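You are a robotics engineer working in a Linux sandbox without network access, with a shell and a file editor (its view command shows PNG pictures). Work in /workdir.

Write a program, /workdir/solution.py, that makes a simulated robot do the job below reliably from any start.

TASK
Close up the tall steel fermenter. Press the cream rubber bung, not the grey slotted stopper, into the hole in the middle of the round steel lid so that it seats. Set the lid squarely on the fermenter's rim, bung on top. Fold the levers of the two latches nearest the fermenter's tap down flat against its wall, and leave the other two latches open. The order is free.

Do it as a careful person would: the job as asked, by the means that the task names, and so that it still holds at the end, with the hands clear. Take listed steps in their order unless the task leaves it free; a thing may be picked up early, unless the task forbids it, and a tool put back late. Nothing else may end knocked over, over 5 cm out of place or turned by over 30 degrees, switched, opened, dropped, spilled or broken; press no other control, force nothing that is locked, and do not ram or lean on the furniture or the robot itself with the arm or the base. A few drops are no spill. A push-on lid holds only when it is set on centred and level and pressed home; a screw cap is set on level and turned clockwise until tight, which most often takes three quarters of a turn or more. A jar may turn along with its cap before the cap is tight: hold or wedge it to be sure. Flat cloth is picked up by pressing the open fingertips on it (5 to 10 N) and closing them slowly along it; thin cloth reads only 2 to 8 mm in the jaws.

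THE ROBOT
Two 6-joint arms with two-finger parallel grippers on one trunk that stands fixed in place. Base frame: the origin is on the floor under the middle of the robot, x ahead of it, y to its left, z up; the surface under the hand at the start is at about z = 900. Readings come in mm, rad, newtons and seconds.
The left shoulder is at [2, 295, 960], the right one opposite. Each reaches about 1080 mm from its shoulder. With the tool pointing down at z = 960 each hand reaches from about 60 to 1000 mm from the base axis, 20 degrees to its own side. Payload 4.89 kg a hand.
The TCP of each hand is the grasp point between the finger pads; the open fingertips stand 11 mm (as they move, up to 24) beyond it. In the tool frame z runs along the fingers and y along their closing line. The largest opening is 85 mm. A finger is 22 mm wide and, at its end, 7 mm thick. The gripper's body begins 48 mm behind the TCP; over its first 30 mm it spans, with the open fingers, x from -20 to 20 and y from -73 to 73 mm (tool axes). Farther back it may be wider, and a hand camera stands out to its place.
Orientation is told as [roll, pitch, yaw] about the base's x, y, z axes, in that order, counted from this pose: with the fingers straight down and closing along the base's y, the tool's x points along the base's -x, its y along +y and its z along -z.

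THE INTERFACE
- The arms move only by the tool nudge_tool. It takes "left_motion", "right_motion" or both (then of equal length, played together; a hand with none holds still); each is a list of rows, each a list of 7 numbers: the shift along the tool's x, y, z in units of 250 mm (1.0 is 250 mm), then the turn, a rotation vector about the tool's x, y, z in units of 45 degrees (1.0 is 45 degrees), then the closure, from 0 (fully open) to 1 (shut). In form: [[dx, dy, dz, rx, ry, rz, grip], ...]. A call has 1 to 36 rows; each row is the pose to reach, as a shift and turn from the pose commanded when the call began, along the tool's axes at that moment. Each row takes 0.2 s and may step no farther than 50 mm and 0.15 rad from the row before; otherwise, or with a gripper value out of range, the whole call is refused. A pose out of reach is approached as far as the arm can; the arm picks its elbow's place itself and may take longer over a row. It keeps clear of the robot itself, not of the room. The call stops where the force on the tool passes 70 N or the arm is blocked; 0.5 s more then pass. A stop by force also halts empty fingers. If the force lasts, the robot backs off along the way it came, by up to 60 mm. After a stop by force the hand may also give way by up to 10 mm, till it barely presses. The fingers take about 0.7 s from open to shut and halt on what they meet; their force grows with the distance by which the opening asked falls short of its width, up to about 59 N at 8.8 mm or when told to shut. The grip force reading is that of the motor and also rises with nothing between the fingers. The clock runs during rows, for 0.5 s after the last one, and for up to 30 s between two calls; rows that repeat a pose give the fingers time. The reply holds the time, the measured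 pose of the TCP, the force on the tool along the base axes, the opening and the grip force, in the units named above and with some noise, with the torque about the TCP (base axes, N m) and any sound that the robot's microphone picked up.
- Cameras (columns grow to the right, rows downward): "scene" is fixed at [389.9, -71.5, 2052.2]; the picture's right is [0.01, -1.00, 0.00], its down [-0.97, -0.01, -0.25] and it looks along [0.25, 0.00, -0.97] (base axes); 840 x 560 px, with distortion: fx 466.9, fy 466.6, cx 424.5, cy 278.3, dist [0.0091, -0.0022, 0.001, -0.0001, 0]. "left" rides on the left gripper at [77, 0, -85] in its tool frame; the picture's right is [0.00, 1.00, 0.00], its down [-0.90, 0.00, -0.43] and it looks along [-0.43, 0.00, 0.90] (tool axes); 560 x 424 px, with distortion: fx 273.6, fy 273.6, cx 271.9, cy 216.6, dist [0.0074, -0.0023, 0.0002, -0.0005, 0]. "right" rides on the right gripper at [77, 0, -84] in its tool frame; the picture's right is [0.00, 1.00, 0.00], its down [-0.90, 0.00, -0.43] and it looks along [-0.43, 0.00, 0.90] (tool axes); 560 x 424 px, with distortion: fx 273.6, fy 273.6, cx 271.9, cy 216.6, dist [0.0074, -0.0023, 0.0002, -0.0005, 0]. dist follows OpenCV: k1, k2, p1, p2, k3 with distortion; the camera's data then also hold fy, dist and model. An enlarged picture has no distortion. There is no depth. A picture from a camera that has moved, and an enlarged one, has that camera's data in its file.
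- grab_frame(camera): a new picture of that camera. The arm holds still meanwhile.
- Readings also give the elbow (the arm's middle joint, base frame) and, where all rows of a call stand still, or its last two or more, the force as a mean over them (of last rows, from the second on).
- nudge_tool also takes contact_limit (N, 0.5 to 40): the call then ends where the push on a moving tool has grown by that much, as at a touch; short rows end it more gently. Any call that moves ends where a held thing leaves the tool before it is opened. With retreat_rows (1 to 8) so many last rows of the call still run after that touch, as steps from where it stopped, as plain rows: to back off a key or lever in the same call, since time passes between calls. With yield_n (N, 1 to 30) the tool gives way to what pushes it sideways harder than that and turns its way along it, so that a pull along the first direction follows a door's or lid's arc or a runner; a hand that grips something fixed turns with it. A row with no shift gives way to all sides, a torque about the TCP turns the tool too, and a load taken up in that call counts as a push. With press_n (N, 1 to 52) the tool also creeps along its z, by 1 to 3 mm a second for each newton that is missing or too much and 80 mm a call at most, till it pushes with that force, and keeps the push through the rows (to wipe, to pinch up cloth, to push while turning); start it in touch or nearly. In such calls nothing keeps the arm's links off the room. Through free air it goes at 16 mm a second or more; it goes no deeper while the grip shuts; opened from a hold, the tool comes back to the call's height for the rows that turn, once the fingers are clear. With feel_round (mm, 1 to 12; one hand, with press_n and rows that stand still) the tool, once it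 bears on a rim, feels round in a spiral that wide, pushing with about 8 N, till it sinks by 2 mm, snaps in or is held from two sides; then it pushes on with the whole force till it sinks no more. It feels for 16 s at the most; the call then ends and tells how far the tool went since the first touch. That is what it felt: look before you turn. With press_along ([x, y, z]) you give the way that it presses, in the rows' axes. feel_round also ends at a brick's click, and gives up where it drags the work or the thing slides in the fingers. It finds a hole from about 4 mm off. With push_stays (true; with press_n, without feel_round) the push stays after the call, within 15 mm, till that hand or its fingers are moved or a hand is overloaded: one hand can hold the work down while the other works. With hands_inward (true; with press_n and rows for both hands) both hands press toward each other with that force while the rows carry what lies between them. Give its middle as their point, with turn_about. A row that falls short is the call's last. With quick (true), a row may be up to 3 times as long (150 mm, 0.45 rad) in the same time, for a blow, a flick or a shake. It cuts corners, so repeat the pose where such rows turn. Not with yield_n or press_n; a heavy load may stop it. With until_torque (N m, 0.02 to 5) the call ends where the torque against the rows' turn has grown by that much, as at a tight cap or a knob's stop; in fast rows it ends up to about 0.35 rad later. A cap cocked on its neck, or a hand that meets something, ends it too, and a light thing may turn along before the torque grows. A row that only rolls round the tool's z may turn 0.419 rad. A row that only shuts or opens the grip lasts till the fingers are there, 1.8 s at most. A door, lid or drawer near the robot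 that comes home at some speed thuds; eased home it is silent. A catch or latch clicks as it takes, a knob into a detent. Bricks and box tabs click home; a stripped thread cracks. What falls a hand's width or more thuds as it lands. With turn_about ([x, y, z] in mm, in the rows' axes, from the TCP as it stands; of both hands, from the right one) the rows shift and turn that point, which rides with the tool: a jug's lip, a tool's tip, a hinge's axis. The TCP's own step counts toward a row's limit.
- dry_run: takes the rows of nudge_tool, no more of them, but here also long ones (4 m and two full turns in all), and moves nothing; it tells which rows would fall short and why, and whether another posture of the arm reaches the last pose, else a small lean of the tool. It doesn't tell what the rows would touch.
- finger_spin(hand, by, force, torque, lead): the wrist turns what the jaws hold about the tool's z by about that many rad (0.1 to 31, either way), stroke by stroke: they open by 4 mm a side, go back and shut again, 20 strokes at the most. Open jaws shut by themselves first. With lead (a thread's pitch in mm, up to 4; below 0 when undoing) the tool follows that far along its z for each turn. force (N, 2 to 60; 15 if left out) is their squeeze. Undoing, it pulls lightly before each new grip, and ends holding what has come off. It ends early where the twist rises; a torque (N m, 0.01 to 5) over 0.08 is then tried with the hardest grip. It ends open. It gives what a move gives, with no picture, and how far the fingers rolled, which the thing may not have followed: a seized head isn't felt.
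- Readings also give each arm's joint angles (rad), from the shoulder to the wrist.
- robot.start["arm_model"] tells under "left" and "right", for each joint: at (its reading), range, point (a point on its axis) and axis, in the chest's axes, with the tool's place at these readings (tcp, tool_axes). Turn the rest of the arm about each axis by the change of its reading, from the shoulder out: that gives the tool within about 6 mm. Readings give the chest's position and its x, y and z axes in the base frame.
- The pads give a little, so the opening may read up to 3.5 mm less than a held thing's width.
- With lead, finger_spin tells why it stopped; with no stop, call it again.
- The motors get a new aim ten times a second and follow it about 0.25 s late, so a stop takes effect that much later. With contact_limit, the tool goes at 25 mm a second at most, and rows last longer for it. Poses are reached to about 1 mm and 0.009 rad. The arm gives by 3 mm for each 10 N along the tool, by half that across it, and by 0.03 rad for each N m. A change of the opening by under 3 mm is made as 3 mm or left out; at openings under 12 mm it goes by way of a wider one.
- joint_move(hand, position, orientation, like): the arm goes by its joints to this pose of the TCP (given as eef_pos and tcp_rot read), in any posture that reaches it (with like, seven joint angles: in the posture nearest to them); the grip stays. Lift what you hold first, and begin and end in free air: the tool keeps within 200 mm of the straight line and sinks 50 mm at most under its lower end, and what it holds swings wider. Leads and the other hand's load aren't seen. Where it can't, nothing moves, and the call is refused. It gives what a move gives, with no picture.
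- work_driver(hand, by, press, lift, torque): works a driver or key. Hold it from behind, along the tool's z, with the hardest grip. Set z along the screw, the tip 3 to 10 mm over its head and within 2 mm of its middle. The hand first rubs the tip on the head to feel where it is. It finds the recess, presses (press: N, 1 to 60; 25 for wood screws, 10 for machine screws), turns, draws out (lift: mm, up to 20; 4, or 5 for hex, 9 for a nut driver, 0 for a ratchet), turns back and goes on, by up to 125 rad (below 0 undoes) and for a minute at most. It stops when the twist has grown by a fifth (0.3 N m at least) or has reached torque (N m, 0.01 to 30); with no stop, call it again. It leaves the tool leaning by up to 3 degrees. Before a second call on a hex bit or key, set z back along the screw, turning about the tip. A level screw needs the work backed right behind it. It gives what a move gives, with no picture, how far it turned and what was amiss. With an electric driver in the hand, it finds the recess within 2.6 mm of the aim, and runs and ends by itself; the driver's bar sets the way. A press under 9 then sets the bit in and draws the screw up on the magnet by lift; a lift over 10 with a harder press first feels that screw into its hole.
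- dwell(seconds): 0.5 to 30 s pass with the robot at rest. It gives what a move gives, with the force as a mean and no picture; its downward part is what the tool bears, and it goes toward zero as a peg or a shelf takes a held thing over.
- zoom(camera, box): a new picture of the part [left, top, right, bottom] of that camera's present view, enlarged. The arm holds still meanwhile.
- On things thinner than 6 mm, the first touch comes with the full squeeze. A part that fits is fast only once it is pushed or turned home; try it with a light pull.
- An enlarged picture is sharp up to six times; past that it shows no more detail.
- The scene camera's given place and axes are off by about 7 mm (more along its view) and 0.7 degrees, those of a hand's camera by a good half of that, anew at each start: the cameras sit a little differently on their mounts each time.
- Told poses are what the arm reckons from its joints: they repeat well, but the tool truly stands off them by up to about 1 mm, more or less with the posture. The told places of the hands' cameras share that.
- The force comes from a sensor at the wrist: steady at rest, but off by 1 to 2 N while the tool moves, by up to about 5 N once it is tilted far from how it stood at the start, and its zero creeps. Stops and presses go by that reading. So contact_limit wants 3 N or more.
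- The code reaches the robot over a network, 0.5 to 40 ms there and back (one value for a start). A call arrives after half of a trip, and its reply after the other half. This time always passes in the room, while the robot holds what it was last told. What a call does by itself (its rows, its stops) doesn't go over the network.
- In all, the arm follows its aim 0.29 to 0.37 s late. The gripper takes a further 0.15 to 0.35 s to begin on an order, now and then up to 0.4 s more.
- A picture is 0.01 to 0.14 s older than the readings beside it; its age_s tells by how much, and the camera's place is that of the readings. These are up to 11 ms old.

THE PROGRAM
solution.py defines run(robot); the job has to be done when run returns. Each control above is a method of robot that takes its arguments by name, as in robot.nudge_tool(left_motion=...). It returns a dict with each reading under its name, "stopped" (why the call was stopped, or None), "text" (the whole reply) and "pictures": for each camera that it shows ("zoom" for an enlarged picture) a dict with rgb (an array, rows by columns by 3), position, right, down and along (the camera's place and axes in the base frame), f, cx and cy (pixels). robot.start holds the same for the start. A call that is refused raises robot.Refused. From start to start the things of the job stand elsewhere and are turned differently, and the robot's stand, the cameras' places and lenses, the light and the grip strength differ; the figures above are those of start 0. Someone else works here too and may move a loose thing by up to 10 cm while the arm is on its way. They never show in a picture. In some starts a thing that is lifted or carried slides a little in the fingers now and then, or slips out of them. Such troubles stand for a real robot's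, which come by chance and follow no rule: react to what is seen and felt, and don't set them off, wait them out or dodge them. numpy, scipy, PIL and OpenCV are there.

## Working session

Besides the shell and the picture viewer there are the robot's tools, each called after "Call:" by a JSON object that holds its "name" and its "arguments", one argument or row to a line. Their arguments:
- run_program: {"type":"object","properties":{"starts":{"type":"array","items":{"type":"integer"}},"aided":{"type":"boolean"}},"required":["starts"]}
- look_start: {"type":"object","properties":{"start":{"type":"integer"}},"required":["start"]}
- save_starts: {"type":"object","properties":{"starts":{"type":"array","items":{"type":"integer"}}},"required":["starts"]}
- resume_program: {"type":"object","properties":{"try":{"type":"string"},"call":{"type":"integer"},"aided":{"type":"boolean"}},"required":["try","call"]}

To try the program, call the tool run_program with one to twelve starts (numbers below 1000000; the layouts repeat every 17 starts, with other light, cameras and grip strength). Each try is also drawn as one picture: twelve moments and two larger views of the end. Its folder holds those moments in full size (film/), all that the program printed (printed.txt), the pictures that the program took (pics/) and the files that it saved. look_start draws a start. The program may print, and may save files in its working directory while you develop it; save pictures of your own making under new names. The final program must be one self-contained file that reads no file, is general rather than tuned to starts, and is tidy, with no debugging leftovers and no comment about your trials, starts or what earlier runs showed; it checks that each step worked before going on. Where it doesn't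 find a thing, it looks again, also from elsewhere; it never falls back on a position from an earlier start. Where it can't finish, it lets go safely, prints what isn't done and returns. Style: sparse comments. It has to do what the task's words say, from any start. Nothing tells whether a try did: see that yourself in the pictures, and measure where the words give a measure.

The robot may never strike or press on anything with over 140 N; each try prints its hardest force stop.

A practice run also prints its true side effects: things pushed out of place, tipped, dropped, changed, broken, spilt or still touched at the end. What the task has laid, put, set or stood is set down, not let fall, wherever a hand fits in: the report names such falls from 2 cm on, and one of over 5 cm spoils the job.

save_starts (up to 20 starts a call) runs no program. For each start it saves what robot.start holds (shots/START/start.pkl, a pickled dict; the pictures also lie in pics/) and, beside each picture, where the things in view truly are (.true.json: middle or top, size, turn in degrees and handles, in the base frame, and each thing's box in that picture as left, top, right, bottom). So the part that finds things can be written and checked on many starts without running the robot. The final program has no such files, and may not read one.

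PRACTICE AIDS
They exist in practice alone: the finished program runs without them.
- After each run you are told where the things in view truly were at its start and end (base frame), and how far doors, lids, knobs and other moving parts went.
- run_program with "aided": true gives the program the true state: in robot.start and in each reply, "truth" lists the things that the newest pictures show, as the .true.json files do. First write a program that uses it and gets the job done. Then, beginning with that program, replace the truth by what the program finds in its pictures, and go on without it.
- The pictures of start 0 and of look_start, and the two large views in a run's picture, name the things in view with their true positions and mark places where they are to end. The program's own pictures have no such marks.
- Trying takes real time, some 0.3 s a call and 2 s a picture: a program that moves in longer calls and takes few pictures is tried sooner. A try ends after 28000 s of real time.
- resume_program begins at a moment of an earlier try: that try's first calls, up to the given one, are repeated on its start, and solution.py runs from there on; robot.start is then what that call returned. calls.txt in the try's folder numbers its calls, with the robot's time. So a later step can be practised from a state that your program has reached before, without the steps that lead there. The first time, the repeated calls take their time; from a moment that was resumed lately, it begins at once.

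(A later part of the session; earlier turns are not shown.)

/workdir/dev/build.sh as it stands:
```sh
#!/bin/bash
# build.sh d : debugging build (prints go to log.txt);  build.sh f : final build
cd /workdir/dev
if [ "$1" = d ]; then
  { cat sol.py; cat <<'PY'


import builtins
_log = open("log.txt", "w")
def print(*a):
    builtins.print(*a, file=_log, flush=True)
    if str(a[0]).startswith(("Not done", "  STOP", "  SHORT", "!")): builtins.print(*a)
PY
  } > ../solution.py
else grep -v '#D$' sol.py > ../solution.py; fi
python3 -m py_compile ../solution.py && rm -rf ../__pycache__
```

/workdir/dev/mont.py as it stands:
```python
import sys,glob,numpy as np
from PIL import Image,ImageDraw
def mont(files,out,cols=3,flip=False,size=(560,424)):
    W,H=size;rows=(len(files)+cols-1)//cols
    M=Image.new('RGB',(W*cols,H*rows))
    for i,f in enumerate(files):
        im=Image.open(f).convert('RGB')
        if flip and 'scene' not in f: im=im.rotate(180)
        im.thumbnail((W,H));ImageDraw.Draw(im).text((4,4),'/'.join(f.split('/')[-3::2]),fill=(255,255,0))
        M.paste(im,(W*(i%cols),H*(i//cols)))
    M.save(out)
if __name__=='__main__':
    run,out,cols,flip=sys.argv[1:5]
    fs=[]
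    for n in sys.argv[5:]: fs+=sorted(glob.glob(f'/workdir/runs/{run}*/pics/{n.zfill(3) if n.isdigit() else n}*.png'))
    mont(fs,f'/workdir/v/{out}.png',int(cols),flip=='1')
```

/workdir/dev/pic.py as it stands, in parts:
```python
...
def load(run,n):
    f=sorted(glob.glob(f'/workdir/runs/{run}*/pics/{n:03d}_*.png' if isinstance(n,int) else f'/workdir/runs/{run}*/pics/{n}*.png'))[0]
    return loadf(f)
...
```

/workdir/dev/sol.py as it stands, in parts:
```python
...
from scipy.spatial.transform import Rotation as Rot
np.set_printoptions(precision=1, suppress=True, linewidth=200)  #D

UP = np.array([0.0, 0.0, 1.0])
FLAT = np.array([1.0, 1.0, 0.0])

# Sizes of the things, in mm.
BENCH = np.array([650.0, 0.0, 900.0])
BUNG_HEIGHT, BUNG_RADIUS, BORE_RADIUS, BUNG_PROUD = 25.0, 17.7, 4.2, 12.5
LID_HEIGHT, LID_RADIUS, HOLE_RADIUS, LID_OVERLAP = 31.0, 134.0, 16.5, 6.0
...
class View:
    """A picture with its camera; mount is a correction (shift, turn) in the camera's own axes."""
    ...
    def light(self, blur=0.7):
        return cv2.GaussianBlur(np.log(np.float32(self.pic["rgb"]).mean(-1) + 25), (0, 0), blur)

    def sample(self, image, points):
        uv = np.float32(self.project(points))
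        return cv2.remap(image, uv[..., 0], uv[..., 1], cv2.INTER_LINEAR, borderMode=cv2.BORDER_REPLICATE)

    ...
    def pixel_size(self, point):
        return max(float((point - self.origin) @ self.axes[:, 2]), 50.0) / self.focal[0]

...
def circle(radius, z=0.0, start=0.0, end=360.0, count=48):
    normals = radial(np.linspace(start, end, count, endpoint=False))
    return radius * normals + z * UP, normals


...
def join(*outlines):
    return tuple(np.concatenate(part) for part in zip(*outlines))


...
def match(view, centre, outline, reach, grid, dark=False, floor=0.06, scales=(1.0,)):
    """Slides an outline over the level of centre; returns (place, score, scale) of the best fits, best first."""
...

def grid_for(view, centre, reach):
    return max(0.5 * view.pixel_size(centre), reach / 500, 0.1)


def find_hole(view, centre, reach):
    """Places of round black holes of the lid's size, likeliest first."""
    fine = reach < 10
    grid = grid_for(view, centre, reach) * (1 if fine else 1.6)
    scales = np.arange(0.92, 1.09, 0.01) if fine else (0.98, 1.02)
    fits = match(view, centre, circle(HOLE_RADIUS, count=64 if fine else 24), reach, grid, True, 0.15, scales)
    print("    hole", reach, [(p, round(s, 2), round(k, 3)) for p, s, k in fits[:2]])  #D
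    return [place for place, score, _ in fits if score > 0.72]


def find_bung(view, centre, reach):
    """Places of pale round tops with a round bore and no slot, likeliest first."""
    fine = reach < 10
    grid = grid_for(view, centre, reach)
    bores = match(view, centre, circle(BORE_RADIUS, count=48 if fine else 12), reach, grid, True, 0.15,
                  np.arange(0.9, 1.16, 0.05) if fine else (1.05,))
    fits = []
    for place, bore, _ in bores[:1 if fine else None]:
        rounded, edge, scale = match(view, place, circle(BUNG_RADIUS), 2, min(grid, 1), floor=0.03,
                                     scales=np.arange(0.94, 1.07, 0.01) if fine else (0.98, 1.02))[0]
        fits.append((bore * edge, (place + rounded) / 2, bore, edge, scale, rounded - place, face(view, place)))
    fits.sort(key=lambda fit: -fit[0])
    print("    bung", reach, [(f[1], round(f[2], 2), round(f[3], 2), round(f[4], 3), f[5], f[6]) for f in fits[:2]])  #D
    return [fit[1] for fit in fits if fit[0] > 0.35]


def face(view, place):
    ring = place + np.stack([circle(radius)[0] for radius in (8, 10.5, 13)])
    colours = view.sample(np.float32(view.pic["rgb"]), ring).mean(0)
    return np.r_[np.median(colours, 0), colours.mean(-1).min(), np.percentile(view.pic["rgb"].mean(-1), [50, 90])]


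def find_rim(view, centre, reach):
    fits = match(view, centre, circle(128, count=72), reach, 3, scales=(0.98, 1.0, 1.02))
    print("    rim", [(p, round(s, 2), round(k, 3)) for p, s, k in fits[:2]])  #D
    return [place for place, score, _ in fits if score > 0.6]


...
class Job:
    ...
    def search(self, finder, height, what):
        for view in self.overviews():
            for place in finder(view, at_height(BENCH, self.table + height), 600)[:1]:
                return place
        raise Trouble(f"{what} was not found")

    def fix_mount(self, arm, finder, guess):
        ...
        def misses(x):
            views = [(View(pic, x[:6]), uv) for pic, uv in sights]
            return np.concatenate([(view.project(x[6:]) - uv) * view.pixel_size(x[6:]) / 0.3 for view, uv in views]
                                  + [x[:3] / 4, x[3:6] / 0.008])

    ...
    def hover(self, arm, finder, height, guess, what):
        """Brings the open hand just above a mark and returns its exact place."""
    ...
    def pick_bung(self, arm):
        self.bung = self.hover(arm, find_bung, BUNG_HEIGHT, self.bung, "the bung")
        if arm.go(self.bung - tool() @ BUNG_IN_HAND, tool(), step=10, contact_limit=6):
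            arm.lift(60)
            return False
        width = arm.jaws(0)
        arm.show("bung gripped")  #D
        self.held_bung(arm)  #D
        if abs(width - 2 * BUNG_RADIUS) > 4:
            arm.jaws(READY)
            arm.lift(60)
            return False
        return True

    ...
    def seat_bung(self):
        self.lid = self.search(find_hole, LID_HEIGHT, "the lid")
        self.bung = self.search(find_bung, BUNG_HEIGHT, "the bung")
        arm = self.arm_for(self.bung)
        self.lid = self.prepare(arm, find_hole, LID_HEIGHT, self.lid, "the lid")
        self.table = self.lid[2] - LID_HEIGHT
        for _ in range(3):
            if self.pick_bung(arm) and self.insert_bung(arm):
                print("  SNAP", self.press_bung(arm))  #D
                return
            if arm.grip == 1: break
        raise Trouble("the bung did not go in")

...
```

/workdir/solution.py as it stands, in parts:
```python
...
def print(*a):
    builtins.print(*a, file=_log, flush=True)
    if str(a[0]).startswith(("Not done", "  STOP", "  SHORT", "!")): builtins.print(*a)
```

```bash
cd /workdir; ls runs/010_start1 runs/010_start1/*/ | head -80; for s in 1 4; do cat $(find runs/010_start$s -name log.txt) | cut -c1-260; done
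```

```text
runs/010_start1:
calls.txt
film
film.png
log.txt
pics
printed.txt
solution.py

runs/010_start1/film/:
00_0s.png
01_6s.png
02_6s.png
03_6s.png
04_6s.png
05_14s.png
06_19s.png
07_24s.png
08_30s.png
09_35s.png
10_43s.png
11_44s.png

runs/010_start1/pics/:
000_left.json
000_left.png
000_right.json
000_right.png
000_scene.json
000_scene.png
004_scene.json
004_scene.png
005_scene.json
005_scene.png
006_scene.json
006_scene.png
008_left.json
008_left.png
009_zoom.json
009_zoom.png
012_left.json
012_left.png
013_zoom.json
013_zoom.png
015_left.json
015_left.png
016_zoom.json
016_zoom.png
018_left.json
018_left.png
019_zoom.json
019_zoom.png
022_left.json
022_left.png
023_zoom.json
023_zoom.png
026_left.json
026_left.png
027_zoom.json
027_zoom.png
031_left.json
031_left.png
032_zoom.json
032_zoom.png
034_left.json
034_left.png
035_zoom.json
035_zoom.png
039_left.json
039_left.png
040_zoom.json
040_zoom.png
042_left.json
042_left.png
043_zoom.json
043_zoom.png
046_left.json
046_left.png
047_zoom.json
047_zoom.png
      TRUE 5.6 fermenter lid [421.0, -137.0, 915.0] 0 [900.0, 931.0]
      TRUE 5.6 fermenter rim [817.0, -63.0, 1217.0] None None
    rim [(array([ 824.1,  -45.2, 1217. ]), 0.86, 1.0), (array([ 742.4,  -74.3, 1217. ]), 0.51, 1.0)]
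    hole 600 [(array([ 421.1, -126.1,  931. ]), 0.94, 0.98), (array([ 741.6, -580.6,  931. ]), 0.64, 0.98)]
    bung 600 [(array([446.5, 144.9, 925. ]), 0.91, 0.94, 0.98, array([-0.7, -0.2,  0. ]), array([187.1, 193.5, 178. , 181.2, 103. , 222.7])), (array([ 788.9, -588.5,  925. ]), 0.84, 0.69, 0.98, array([2.5, 2.5, 0. ]), array([169.7, 169.8, 162.6,  61.9, 103. , 
      TRUE 10.8 drilled bung [450.0, 130.0, 912.0] 0 [900.0, 925.0]
    hole 130 [(array([ 422.6, -142. ,  931. ]), 0.94, 0.98), (array([292.7, -96.7, 931. ]), 0.24, 0.98)]
    hole 4 [(array([ 423.4, -141.9,  931. ]), 0.95, np.float64(0.98)), (array([ 424.3, -145.5,  931. ]), 0.08, np.float64(0.98))]
    hole 130 [(array([ 418.1, -139.4,  931. ]), 0.88, 0.98), (array([ 477. , -272.8,  931. ]), 0.3, 0.98)]
    hole 4 [(array([ 418.4, -139.5,  931. ]), 0.94, np.float64(0.96)), (array([ 418.2, -141.8,  931. ]), 0.14, np.float64(0.96))]
    hole 130 [(array([ 416.4, -142.7,  931. ]), 0.86, 0.98), (array([ 452.8, -266.8,  931. ]), 0.26, 0.98)]
    hole 4 [(array([ 416.5, -142.6,  931. ]), 0.82, np.float64(0.96)), (array([ 416. , -146.1,  931. ]), 0.09, np.float64(0.96))]
    hole 130 [(array([ 427. , -137.5,  931. ]), 0.9, 0.98), (array([ 538.2, -261.8,  931. ]), 0.29, 0.98)]
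    hole 4 [(array([ 427.3, -137.4,  931. ]), 0.94, np.float64(0.96)), (array([ 426.9, -139.4,  931. ]), 0.11, np.float64(0.96))]
    hole 130 [(array([ 425.6, -138. ,  931. ]), 0.89, 0.98), (array([ 555.2, -253.3,  931. ]), 0.31, 0.98)]
    hole 4 [(array([ 425.7, -137.5,  931. ]), 0.94, np.float64(0.96)), (array([ 425.8, -140.8,  931. ]), 0.08, np.float64(0.96))]
    hole 130 [(array([ 424.5, -144.7,  931. ]), 0.94, 0.98), (array([ 428.5, -237.7,  931. ]), 0.15, 0.98)]
    hole 4 [(array([ 424.9, -144.7,  931. ]), 0.78, np.float64(0.97)), (array([ 427.3, -148.8,  931. ]), 0.09, np.float64(0.97))]
  MOUNT left 6 [  1.4  -2.2 -11.2] [0.3 0.  0.1] mark [ 421.2 -135.9  929.2] res 2.8
    bung 130 [(array([449.9, 130.6, 923.2]), 0.91, 0.97, 1.02, array([-0.6, -0.2,  0. ]), array([179.7, 185.5, 171.6, 175.8, 144.7, 176.7])), (array([555.2,  40.6, 923.2]), 0.58, 0.33, 1.02, array([-1.1,  0.1,  0. ]), array([118.3, 122. , 119. ,  42.1, 144.7, 
    bung 4 [(array([450.4, 130.9, 923.2]), 0.89, 0.95, np.float64(1.0), array([-0.5, -0.1,  0. ]), array([178.1, 183.7, 169.9, 174.5, 157.7, 177. ]))]
    bung 130 [(array([450.7, 131. , 923.2]), 0.84, 0.94, 1.02, array([-0.6, -0.1,  0. ]), array([163.4, 167.2, 153.5, 156. , 136.3, 167. ])), (array([506.3,  57.2, 923.2]), 0.45, 0.3, 0.98, array([-0.4, -1.4,  0. ]), array([ 96.3,  97.3,  92.9,  31.4, 136.3, 1
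    bung 4 [(array([451.1, 131.4, 923.2]), 0.86, 0.91, np.float64(1.01), array([-0.6, -0. ,  0. ]), array([181. , 185.1, 169.8, 173.8, 155. , 180. ]))]
  bung gripped t=37.2 left [450.8 131.3 935.6] [ 0.2  0.  -0.1] F [-0.1 -0.2  1.5] T [ 6. -2.  0.] w 32.3 g 47.7
      TRUE 37.2 drilled bung [450.0, 131.0, 913.0] 0 [900.0, 925.0]
    bung 15 [(array([451. , 131.8, 923.6]), 0.54, 0.72, 0.98, array([-0.2, -1.7,  0. ]), array([122.9, 122.6, 109.2,  87.8, 165. , 188. ])), (array([449.6, 130.3, 923.6]), 0.22, 0.69, 0.98, array([2.3, 1.6, 0. ]), array([124.5, 124.1, 110.2,  69.9, 165. , 188.
    bung 4 [(array([450.8, 132.2, 923.6]), 0.49, 0.52, np.float64(1.02), array([-0.8, -1.1,  0. ]), array([120.5, 121. , 106.4,  82.8, 110.7, 152.3]))]
  held None
  bung lifted t=39.3 left [451.2 131.3 977.1] [ 0.2  0.  -0.1] F [ 0.1 -0.6 -0.5] T [10.  2. -1.] w 32.3 g 48.0
      TRUE 39.3 drilled bung [450.0, 131.0, 954.0] 0 [942.0, 967.0]
    bung 15 [(array([452. , 132.8, 965.1]), 0.59, 0.71, 0.98, array([0.2, 0.1, 0. ]), array([133.9, 134.4, 119.8,  91. , 160. , 193. ])), (array([449.4, 131.1, 965.1]), 0.25, 0.58, 0.98, array([2.3, 0.6, 0. ]), array([135.8, 135.7, 120. ,  82.2, 160. , 193. ])
    bung 4 [(array([452.2, 133.6, 965.1]), 0.5, 0.52, np.float64(1.0), array([0.1, 1.4, 0. ]), array([129.1, 129.3, 114.2,  86.7, 125. , 172.7]))]
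  held None
      TRUE 43.5 drilled bung [466.0, -136.0, 957.0] 0 [944.0, 970.0]
    hole 130 [(array([ 421. , -135.9,  929.2]), 0.92, 0.98), (array([ 544.3, -221.5,  929.2]), 0.28, 0.98)]
    hole 4 [(array([ 421.1, -135.9,  929.2]), 0.91, np.float64(1.01)), (array([ 421.6, -137.6,  929.2]), 0.08, np.float64(1.01))]
    bung 15 [(array([ 466.9, -135.2,  967.8]), 0.65, 0.76, 0.98, array([-0.7, -0.4,  0. ]), array([117.4, 114.6, 101. ,  81.1, 103.3, 183.7])), (array([ 469.3, -149.9,  967.8]), 0.28, 0.44, 1.02, array([2. , 1.8, 0. ]), array([ 79.4,  81.8,  77.5,  31.4, 103.3
    bung 4 [(array([ 467.5, -134.1,  967.8]), 0.56, 0.51, np.float64(1.0), array([0. , 1.4, 0. ]), array([121.1, 118.9, 104.8,  89.5,  99. , 162.7]))]
  held None
  bung carried t=43.5 left [ 466.6 -136.1  979.8] [-0.2 -0.1 -0.1] F [-0.1  0.2 -0.4] T [-2. -1.  0.] w 32.3 g 48.2
Not done: the bung did not go in
      TRUE 5.0 fermenter lid [439.0, 16.0, 915.0] 0 [900.0, 931.0]
      TRUE 5.0 fermenter rim [867.0, 37.0, 1217.0] None None
    rim [(array([ 878.1,   54.1, 1217. ]), 0.82, 0.98), (array([ 826.7,  584.9, 1217. ]), 0.49, 0.98)]
    hole 600 [(array([449. ,  28.7, 931. ]), 0.9, 0.98), (array([921. , 136.1, 931. ]), 0.66, 0.98)]
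    bung 600 [(array([508.8, 242.8, 925. ]), 0.87, 0.96, 0.98, array([-0.6, -0.6,  0. ]), array([186.9, 199.3, 187.4, 186.2,  96.7, 219. ])), (array([ 842. , -484.5,  925. ]), 0.68, 0.68, 1.02, array([-0.1,  2.5,  0. ]), array([181.8, 184.2, 180.1, 111.3,  96.
      TRUE 9.3 drilled bung [500.0, 230.0, 912.0] 0 [900.0, 925.0]
    hole 130 [(array([433.1,  16.3, 931. ]), 0.9, 0.98), (array([322.8, 112.8, 931. ]), 0.24, 0.98)]
    hole 4 [(array([433.5,  16.9, 931. ]), 0.89, np.float64(0.99))]
    hole 130 [(array([436.9,  19.6, 931. ]), 0.89, 0.98), (array([524. , -98.3, 931. ]), 0.34, 0.98)]
    hole 4 [(array([437.2,  19.3, 931. ]), 0.89, np.float64(0.98)), (array([436.3,  16.8, 931. ]), 0.11, np.float64(0.98))]
    hole 130 [(array([433.3,  18.2, 931. ]), 0.88, 0.98), (array([500.9, -88.2, 931. ]), 0.34, 0.98)]
    hole 4 [(array([433.4,  18.3, 931. ]), 0.78, np.float64(0.97)), (array([435.8,  20.8, 931. ]), 0.08, np.float64(0.97))]
    hole 130 [(array([435.1,  16.7, 931. ]), 0.91, 0.98), (array([553.9, -67.3, 931. ]), 0.32, 0.98)]
    hole 4 [(array([435.3,  16.8, 931. ]), 0.87, np.float64(0.99)), (array([435.3,  19.1, 931. ]), 0.11, np.float64(0.99))]
    hole 130 [(array([434. ,  14.2, 931. ]), 0.87, 0.98), (array([544.9, -80.7, 931. ]), 0.32, 0.98)]
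    hole 4 [(array([434.2,  14.6, 931. ]), 0.87, np.float64(0.98)), (array([437.1,  17.2, 931. ]), 0.08, np.float64(0.98))]
    hole 130 [(array([433.7,  18.3, 931. ]), 0.87, 0.98), (array([321.5, -60.6, 931. ]), 0.18, 0.98)]
    hole 4 [(array([434.4,  17.8, 931. ]), 0.73, np.float64(0.99)), (array([433.2,  18.9, 931. ]), 0.51, np.float64(0.99))]
  MOUNT left 6 [-1.1  2.1 -1. ] [-0.2  0.4  0.4] mark [437.4  16.  930.1] res 1.0
    bung 130 [(array([498.2, 229.8, 924.1]), 0.87, 0.96, 1.02, array([-0.4, -0. ,  0. ]), array([170.3, 185.7, 180.1, 175.7, 148.3, 172.7])), (array([617.4, 135.2, 924.1]), 0.57, 0.33, 0.98, array([1.9, 0.5, 0. ]), array([ 99.4, 110.4, 112.6,  33.8, 148.3, 172
    bung 4 [(array([498.6, 229.9, 924.1]), 0.89, 0.95, np.float64(1.0), array([-0.5, -0. ,  0. ]), array([180.5, 197. , 191. , 186.5, 168.3, 181.3]))]
    bung 130 [(array([498.6, 229.4, 924.1]), 0.84, 0.91, 0.98, array([-0.7, -0.2,  0. ]), array([188.1, 205.7, 199.8, 192.8, 169.7, 192.7])), (array([551.3, 307.9, 924.1]), 0.44, 0.33, 0.98, array([0.5, 1.9, 0. ]), array([102. , 114.5, 118.3,  40.5, 169.7, 192
    bung 4 [(array([499. , 229.8, 924.1]), 0.79, 0.88, np.float64(1.0), array([-0.8, -0.1,  0. ]), array([177.9, 194.9, 188.7, 181. , 161.3, 186.3]))]
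  bung gripped t=35.3 left [498.7 229.7 937.5] [ 0.  -0.1  0. ] F [-0.2  0.7  2.8] T [-6.  3.  2.] w 31.9 g 60.7
      TRUE 35.3 drilled bung [500.0, 230.0, 913.0] 0 [900.0, 925.0]
    bung 15 [(array([498.4, 230.4, 925.5]), 0.47, 0.62, 0.98, array([-1.2,  1. ,  0. ]), array([109.6, 118.1, 109. ,  80.5, 156.7, 176.7])), (array([497.2, 227.4, 925.5]), 0.2, 0.62, 0.98, array([1.2, 0.9, 0. ]), array([109.8, 115.7, 107.8,  70.1, 156.7, 176.7
  held None
  bung lifted t=37.2 left [499.  230.5 977.9] [0.  0.3 0. ] F [ 0.2  0.6 -1. ] T [-4.  3. -2.] w 31.9 g 60.2
      TRUE 37.2 drilled bung [500.0, 230.0, 953.0] 0 [941.0, 966.0]
    bung 15 [(array([499.5, 230.9, 965.9]), 0.48, 0.67, 0.98, array([-0.4,  1.3,  0. ]), array([114.7, 122.6, 115.1,  95.5, 157.7, 179.7])), (array([498.6, 228. , 965.9]), 0.21, 0.64, 0.98, array([2.1, 0.7, 0. ]), array([115.9, 122.7, 114.8,  78.1, 157.7, 179.
  held None
      TRUE 40.6 drilled bung [484.0, 15.0, 955.0] 0 [942.0, 967.0]
    hole 130 [(array([437.7,  15.6, 930.1]), 0.88, 0.98), (array([558.9, -74.1, 930.1]), 0.29, 0.98)]
    hole 4 [(array([437.9,  15.9, 930.1]), 0.87, np.float64(1.0)), (array([436.8,  16.7, 930.1]), 0.09, np.float64(1.0))]
    bung 15 [(array([482.9,  14.5, 967.5]), 0.53, 0.78, 0.98, array([-0.6, -1.6,  0. ]), array([131.9, 137. , 129.2,  96.7, 120. , 193.7])), (array([483. ,  29.7, 967.5]), 0.18, 0.4, 0.98, array([ 1.8, -1.8,  0. ]), array([ 79.6,  90. ,  92.6,  40.4, 120. , 19
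    bung 4 [(array([482.8,  15.3, 967.5]), 0.58, 0.49, np.float64(0.97), array([-0.8,  0.1,  0. ]), array([138. , 144.9, 137.5,  99.9, 110.7, 202. ]))]
  held None
  bung carried t=40.6 left [482.7  15.7 979.5] [ 0.1 -0.2  0. ] F [-0.4  0.5 -0.4] T [-5. -7. -1.] w 31.9 g 60.6
Not done: the bung did not go in
```

```bash
cd /workdir/dev; python3 mont.py 010_start1 a 3 1 27 34 35 39 40 42 43 46 47
```

```text
(no output)
```

View /workdir/v/a.png

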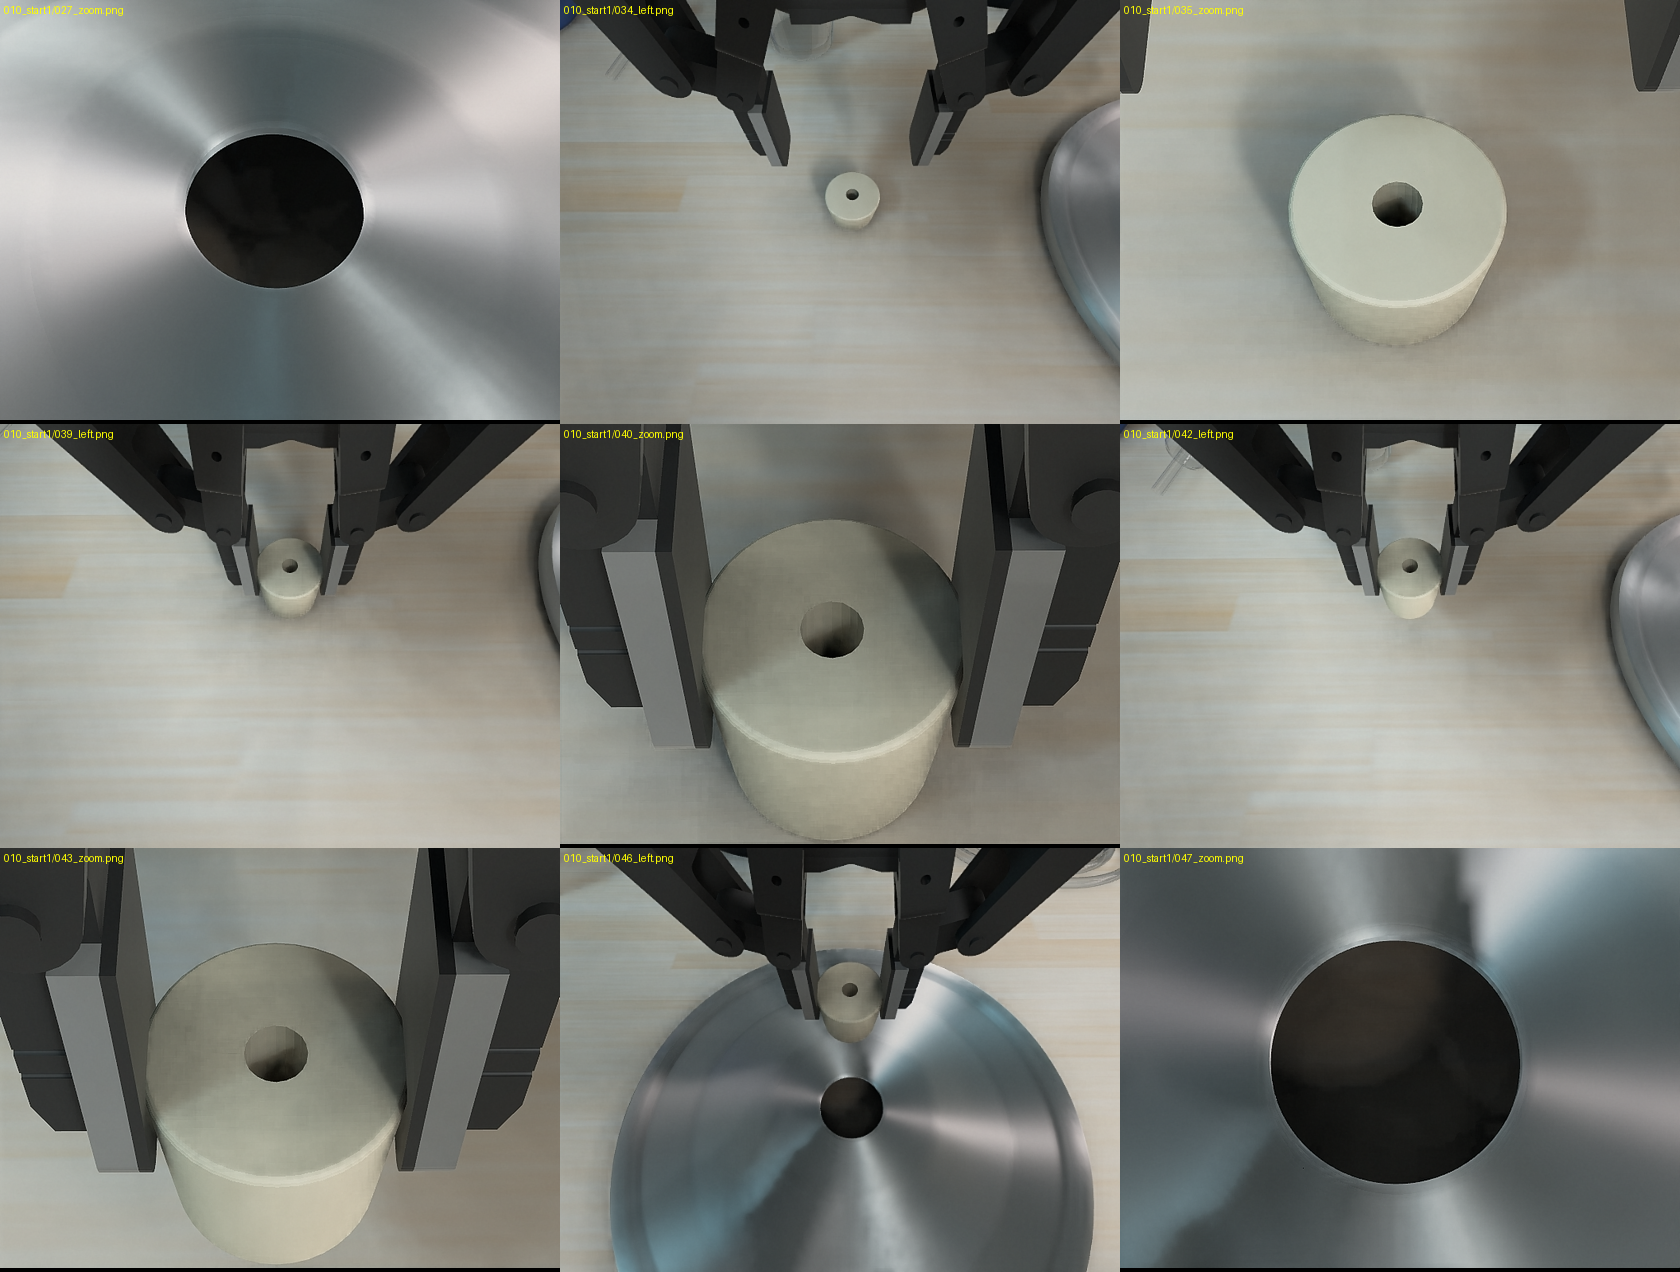

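```bash
cd /workdir/dev; python3 - <<'EOF'
import re
s=open('sol.py').read()
a=s.index('def grid_for');b=s.index('def find_rim')
s=s[:a]+'''def grid_for(view, centre, reach):
    return max(0.6 * view.pixel_size(centre), reach / 500, 0.25)


def find_hole(view, centre, reach):
    """Places of round black holes of the lid's size, likeliest first."""
    fine = reach < 10
    grid = grid_for(view, centre, reach) * (1 if fine else 1.4)
    scales = np.arange(0.92, 1.09, 0.01) if fine else (0.97, 1.02)
    fits = match(view, centre, circle(HOLE_RADIUS, count=64 if fine else 24), reach, grid, True, 0.15, scales)
    note("hole", reach, [(p, s, k) for p, s, k in fits[:1]], [s for p, s, k in fits[1:2]])  #D
    return [place for place, score, _ in fits if score > 0.7]


def is_plain_and_pale(view, place):
    """Tells the cream bung's face from a grey or slotted one."""
    face = view.sample(view.light(), place + np.stack([circle(radius)[0] for radius in (8, 10, 12)])).mean(0)
    bench = view.sample(view.light(), place + circle(40)[0][None])
    return np.median(face) - np.median(bench), np.max((np.roll(face, 5) + np.roll(face, -5)) / 2 - face)


def find_bung(view, centre, reach):
    """Places of round tops of the bung's size with a round bore, likeliest first."""
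    fine = reach < 10
    grid = grid_for(view, centre, reach)
    bores = match(view, centre, circle(BORE_RADIUS, count=48 if fine else 12), reach, grid, True,
                  0.15 if grid > 1 else 0.03, np.arange(0.9, 1.16, 0.05) if fine else (1.0,))
    fits = []
    for place, bore, _ in bores[:1 if fine else None]:
        _, edge, scale = match(view, place, circle(BUNG_RADIUS), 1.2, min(grid, 0.6), floor=0.02,
                               scales=np.arange(0.94, 1.07, 0.01) if fine else (0.97, 1.0, 1.03))[0]
        fits.append((bore * edge, place, bore, edge, scale, _ - place, is_plain_and_pale(view, place)))
    fits.sort(key=lambda fit: -fit[0])
    note("bung", reach, fits[:1], [(f[0], f[-1]) for f in fits[1:2]])  #D
    return [fit[1] for fit in fits if fit[0] > 0.4]


'''+s[b:]
s=s.replace('''    print("    rim", [(p, round(s, 2), round(k, 3)) for p, s, k in fits[:2]])  #D''','''    note("rim", fits[:1], [s for p, s, k in fits[1:2]])  #D''')
s=s.replace('''np.set_printoptions(precision=1, suppress=True, linewidth=200)  #D
''','''np.set_printoptions(precision=1, suppress=True, linewidth=200)  #D
def fmt(x):  #D
    if isinstance(x, (list, tuple)): return "(" + " ".join(map(fmt, x)) + ")"  #D
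    return f"{x:.3g}" if isinstance(x, (float, np.floating)) else str(x)  #D
def note(*a): print("    ", *map(fmt, a))  #D
''')
s=s.replace("[x[:3] / 4, x[3:6] / 0.008]","[x[:3] / [4, 4, 8], x[3:6] / 0.008]")
s=s.replace("if abs(width - 2 * BUNG_RADIUS) > 4:","if not 28 < width < 39:")
open('sol.py','w').write(s)
EOF
cat > t7.py <<'EOF'
from sol import *
from pic import load
import pickle,json
for run,m,pts in(('010_start1',[1.4,-2.2,-11.2,.005,0,.002],[(26,'h',(421,-136,929.2)),(34,'b',(451,131,923)),(39,'b',(451,131,923.6)),(42,'b',(451,131,965)),(46,'h',(421,-136,929.2))]),):
    for n,k,c in pts:
        f=find_hole if k=='h' else find_bung
        p=f(View(load(run,n),np.array(m)),np.array(c,float),130)
        f(View(load(run,n+1),np.array(m)),p[0],4)
T=json.load(open('T.json'))
for s in range(17):
    d=pickle.load(open(f'/workdir/shots/{s}/start.pkl','rb'));v=View(d['pictures']['scene'])
    print(T[str(s)]['B']);find_bung(v,np.array([650,0,925.]),600)
EOF
python3 t7.py
```

```text
     hole 130 (([ 420.7 -136.1  929.2] 0.94 0.97)) (0.146)
     hole 4 (([ 421.1 -136.2  929.2] 0.836 0.99)) (0.105)
     bung 130 ((0.955 [451.2 130.9 923. ] 0.987 0.968 1 [-0.7  0.   0. ] (0.0887 0.00857))) ((0.21 (-0.0694 0.756)))
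     bung 4 ((0.931 [451.5 131.3 923. ] 0.981 0.949 1.01 [-0.6  0.   0. ] (0.0934 0.0211))) ()
     bung 130 ((0.735 [450.9 132.4 923.6] 0.948 0.776 0.97 [ 0.1 -0.9  0. ] (-0.0728 0.152))) ((0.302 (-0.0811 0.0183)))
     bung 4 ((0.642 [451.3 132.6 923.6] 0.866 0.741 0.97 [-0.1 -0.1  0. ] (-0.00492 0.171))) ()
     bung 130 ((0.715 [452.  132.6 965. ] 0.943 0.758 0.97 [0.3 0.2 0. ] (-0.0725 0.171))) ((0.296 (-0.109 0.0343)))
     bung 4 ((0.6 [452.3 132.8 965. ] 0.875 0.686 0.98 [ 0.1 -0.2  0. ] (-0.0383 0.175))) ()
     hole 130 (([ 421.  -136.1  929.2] 0.858 1.02)) (0.283)
     hole 4 (([ 421.1 -136.   929.2] 0.907 1.01)) (0.0621)
[500.0, 130.0, 925]
     bung 600 ((0.897 [488.4 133.  925. ] 0.919 0.976 1 [-1.5 -0.5  0. ] (0.112 0.00702))) ((0.53 (-0.943 0.224)))
[450.0, 130.0, 925]
     bung 600 ((0.904 [446.9 145.1 925. ] 0.935 0.967 1 [-1.5 -0.4  0. ] (0.154 0.0102))) ((0.631 (-0.134 0.735)))
[550.0, 130.0, 925]
     bung 600 ((0.829 [548.9 155.9 925. ] 0.864 0.959 1 [-0.8 -0.2  0. ] (0.0877 0.00789))) ((0.649 (-0.118 1.03)))
[500.0, 180.0, 925]
     bung 600 ((0.868 [503.4 186.7 925. ] 0.894 0.971 0.97 [-1.5  0.   0. ] (0.132 0.0117))) ((0.599 (-0.0933 0.521)))
[500.0, 230.0, 925]
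     bung 600 ((0.709 [509.3 242.7 925. ] 0.833 0.852 1 [-0.8 -0.7  0. ] (0.157 0.346))) ((0.507 (-0.0114 0.355)))
[550.0, 230.0, 925]
     bung 600 ((0.778 [541.1 221.1 925. ] 0.8 0.972 0.97 [-0.8 -0.6  0. ] (0.146 0.00981))) ((0.619 (-0.178 0.565)))
[450.0, 130.0, 925]
     bung 600 ((0.781 [447.2 138.  925. ] 0.846 0.923 1 [ 0.3 -0.1  0. ] (0.144 0.0195))) ((0.533 (-0.555 0.248)))
[500.0, 130.0, 925]
     bung 600 ((0.875 [493.1 121.9 925. ] 0.901 0.971 0.97 [-1.5 -0.4  0. ] (0.113 0.00665))) ((0.584 (-0.104 0.831)))
[500.0, 130.0, 925]
     bung 600 ((0.914 [507.2 115.7 925. ] 0.937 0.976 0.97 [-0.6 -0.2  0. ] (0.0977 0.009))) ((0.423 (-0.0285 0.17)))
[500.0, 180.0, 925]
     bung 600 ((0.903 [489.3 182.2 925. ] 0.934 0.967 0.97 [-0.6 -0.4  0. ] (0.102 0.00668))) ((0.639 (-0.0652 0.73)))
[500.0, 230.0, 925]
     bung 600 ((0.888 [492.8 254.9 925. ] 0.917 0.968 1 [-0.6 -0.3  0. ] (0.108 0.00805))) ((0.673 (-0.0688 1.05)))
[500.0, 130.0, 925]
     bung 600 ((0.903 [521.6 123.9 925. ] 0.924 0.977 0.97 [-1.5 -0.3  0. ] (0.108 0.00952))) ((0.565 (-0.0606 0.674)))
[550.0, 180.0, 925]
     bung 600 ((0.857 [527.6 180.  925. ] 0.887 0.967 0.97 [-1.5 -0.2  0. ] (0.118 0.0139))) ((0.607 (-0.153 0.607)))
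[500.0, 180.0, 925]
     bung 600 ((0.785 [507.9 183.8 925. ] 0.853 0.921 0.97 [-0.4 -0.4  0. ] (0.0699 0.00367))) ((0.384 (-0.255 0.19)))
[500.0, 180.0, 925]
     bung 600 ((0.8 [501.9 179.  925. ] 0.832 0.961 0.97 [-0.7 -0.3  0. ] (0.107 0.00521))) ((0.575 (-0.149 0.73)))
[550.0, 230.0, 925]
     bung 600 ((0.897 [569.9 221.9 925. ] 0.92 0.975 1 [-1.5 -0.5  0. ] (0.154 0.0152))) ((0.682 (-0.167 0.94)))
[500.0, 230.0, 925]
     bung 600 ((0.548 [ 843.1 -491.2  925. ] 0.758 0.723 1 [1.5 1.5 0. ] (-0.197 0.416))) ((0.543 (-0.619 0.516)))
```

```bash
cd /workdir/dev; python3 - <<'EOF'
s=open('sol.py').read()
a=s.index('def is_plain_and_pale');b=s.index('def find_rim')
s=s[:a]+'''def find_bung(view, centre, reach):
    """Places of round tops of the bung's size with a round bore, likeliest first."""
    fine = reach < 10
    grid = grid_for(view, centre, reach)
    bores = match(view, centre, circle(BORE_RADIUS, count=48 if fine else 12), reach, grid, True,
                  0.15 if grid > 1 else 0.03, np.arange(0.9, 1.16, 0.05) if fine else (1.0,))
    fits = []
    for bore, bore_score, _ in bores[:1 if fine else None]:
        top, top_score, _ = match(view, bore, circle(BUNG_RADIUS), 1.2, min(grid, 0.6), floor=0.02,
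                                  scales=np.arange(0.94, 1.07, 0.01) if fine else (0.97, 1.0, 1.03))[0]
        fits.append((bore_score * top_score, (bore + top) / 2))
        fits[-1] += (_,)  #D
    fits.sort(key=lambda fit: -fit[0])
    note("bung", reach, fits[:1], [f[0] for f in fits[1:2]])  #D
    return [fit[1] for fit in fits if fit[0] > 0.4]


def is_cream(view, place):
    """Tells the bung's plain pale face from a grey or slotted one."""
    light = view.light()
    face = view.sample(light, place + np.stack([circle(radius)[0] for radius in (8, 10, 12)])).mean(0)
    bench = view.sample(light, place + circle(40)[0][None])
    slot = np.max((np.roll(face, 5) + np.roll(face, -5)) / 2 - face)
    note("cream", np.median(face) - np.median(bench), slot)  #D
    return np.median(face) > np.median(bench) - 0.12 and slot < 0.25


def find_free_bung(view, centre, reach):
    return [place for place in find_bung(view, centre, reach) if is_cream(view, place)]


'''+s[b:]
s=s.replace('self.hover(arm, find_bung, BUNG_HEIGHT,','self.hover(arm, find_free_bung, BUNG_HEIGHT,').replace('self.search(find_bung, BUNG_HEIGHT','self.search(find_free_bung, BUNG_HEIGHT')
open('sol.py','w').write(s)
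EOF
./build.sh d
```

```text
(no output)
```

Call:
{"name": "run_program", "arguments": {
  "starts": [1,4],
  "aided": true
}}

```text
start 1: the program ran to its end; ended at 206 s after 155 calls; force stops 0; side effects: none; picture: runs/011_start1/film.png
truly, at the start (base frame, mm): fermenter lid middle [421.0, -137.0, 915.0], turned 2.0 degrees; fermenter rim top [817.0, -63.0, 1217.0], turned -90.0 degrees; front right lid latch middle [729.0, -191.0, 1188.0], turned to 100.0 degrees (shut 0.0, open 100.0); front left lid latch middle [689.0, 25.0, 1188.0], turned to 100.0 degrees (shut 0.0, open 100.0); front left latch bail middle [681.0, 31.0, 1227.0], turned to -118.0 degrees (shut 0.0, open -118.0); front right latch bail middle [723.0, -199.0, 1227.0], turned to -118.0 degrees (shut 0.0, open -118.0)
truly, at the end (base frame, mm): fermenter lid middle [816.0, -63.0, 1227.0], turned -30.0 degrees; fermenter rim top [817.0, -63.0, 1217.0], turned -90.0 degrees; front right lid latch middle [738.0, -177.0, 1164.0], turned to 0.0 degrees (shut 0.0, open 100.0); front left lid latch middle [703.0, 15.0, 1164.0], turned to 0.1 degrees (shut 0.0, open 100.0)
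truly, parts that move: front right lid latch turns from 0 (shut) to 100 (open) degrees: 100 at the start, 0 to 100 on the way, 0 at the end; front left lid latch turns from 0 (shut) to 100 (open) degrees: 100 at the start, 0.1 to 100 on the way, 0.1 at the end; front left latch bail turns from 0 (shut) to -118 (open) degrees: -118 at the start, -118 to -0.1 on the way, -0.1 at the end; front right latch bail turns from 0 (shut) to -118 (open) degrees: -118 at the start, -118 to -0 on the way, -0 at the end; fermenter valve lever turns from 0 (shut) to 90 (open) degrees: 0 at the start, 0 to 0 on the way, 0 at the end; back left lid latch turns from 0 (shut) to 100 (open) degrees: 100 at the start, 99.7 to 100 on the way, 99.7 at the end; controller down key slides from 0 (shut) to 1 (open) mm: -0 at the start, -0 to -0 on the way, -0 at the end; pump carton lid turns from 0 (shut) to 160 (open) degrees: -0 at the start, -0 to -0 on the way, -0 at the end
  SHORT left [ 421.3 -135.9  995.8] [ 420.6 -136.1  971.5]
  SHORT left [ 300.  430. 1300.] [ 303.1  429.9 1300.1]
  SHORT right [ 300. -430. 1300.] [ 300. -429. 1304.]

start 4: the program ran to its end; ended at 181 s after 135 calls; force stops 0; side effects: none; picture: runs/011_start4/film.png
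truly, at the start (base frame, mm): fermenter lid middle [439.0, 16.0, 915.0], turned -93.0 degrees; fermenter rim top [867.0, 37.0, 1217.0], turned -90.0 degrees; front right lid latch middle [779.0, -91.0, 1188.0], turned to 100.0 degrees (shut 0.0, open 100.0); front left lid latch middle [739.0, 125.0, 1188.0], turned to 100.0 degrees (shut 0.0, open 100.0); front left latch bail middle [731.0, 131.0, 1227.0], turned to -118.0 degrees (shut 0.0, open -118.0); front right latch bail middle [773.0, -99.0, 1227.0], turned to -118.0 degrees (shut 0.0, open -118.0)
truly, at the end (base frame, mm): fermenter lid middle [866.0, 38.0, 1227.0], turned -50.0 degrees; fermenter rim top [867.0, 37.0, 1217.0], turned -90.0 degrees; front right lid latch middle [788.0, -77.0, 1164.0], turned to 0.0 degrees (shut 0.0, open 100.0); front left lid latch middle [754.0, 115.0, 1164.0], turned to 0.1 degrees (shut 0.0, open 100.0)
truly, parts that move: front right lid latch turns from 0 (shut) to 100 (open) degrees: 100 at the start, 0 to 100 on the way, 0 at the end; front left lid latch turns from 0 (shut) to 100 (open) degrees: 100 at the start, 0.1 to 100 on the way, 0.1 at the end; front left latch bail turns from 0 (shut) to -118 (open) degrees: -118 at the start, -118 to -0.1 on the way, -0.1 at the end; front right latch bail turns from 0 (shut) to -118 (open) degrees: -118 at the start, -118 to -0 on the way, -0 at the end; fermenter valve lever turns from 0 (shut) to 90 (open) degrees: 0 at the start, 0 to 0 on the way, -0 at the end; back left latch bail turns from 0 (shut) to -118 (open) degrees: -118 at the start, -118 to -117.7 on the way, -117.7 at the end; back left lid latch turns from 0 (shut) to 100 (open) degrees: 100 at the start, 99.7 to 100 on the way, 99.7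 at the end; back right latch bail turns from 0 (shut) to -118 (open) degrees: -118 at the start, -118 to -117.7 on the way, -117.7 at the end
  SHORT left [437.8  16.  995.5] [437.9  15.7 973.4]
```

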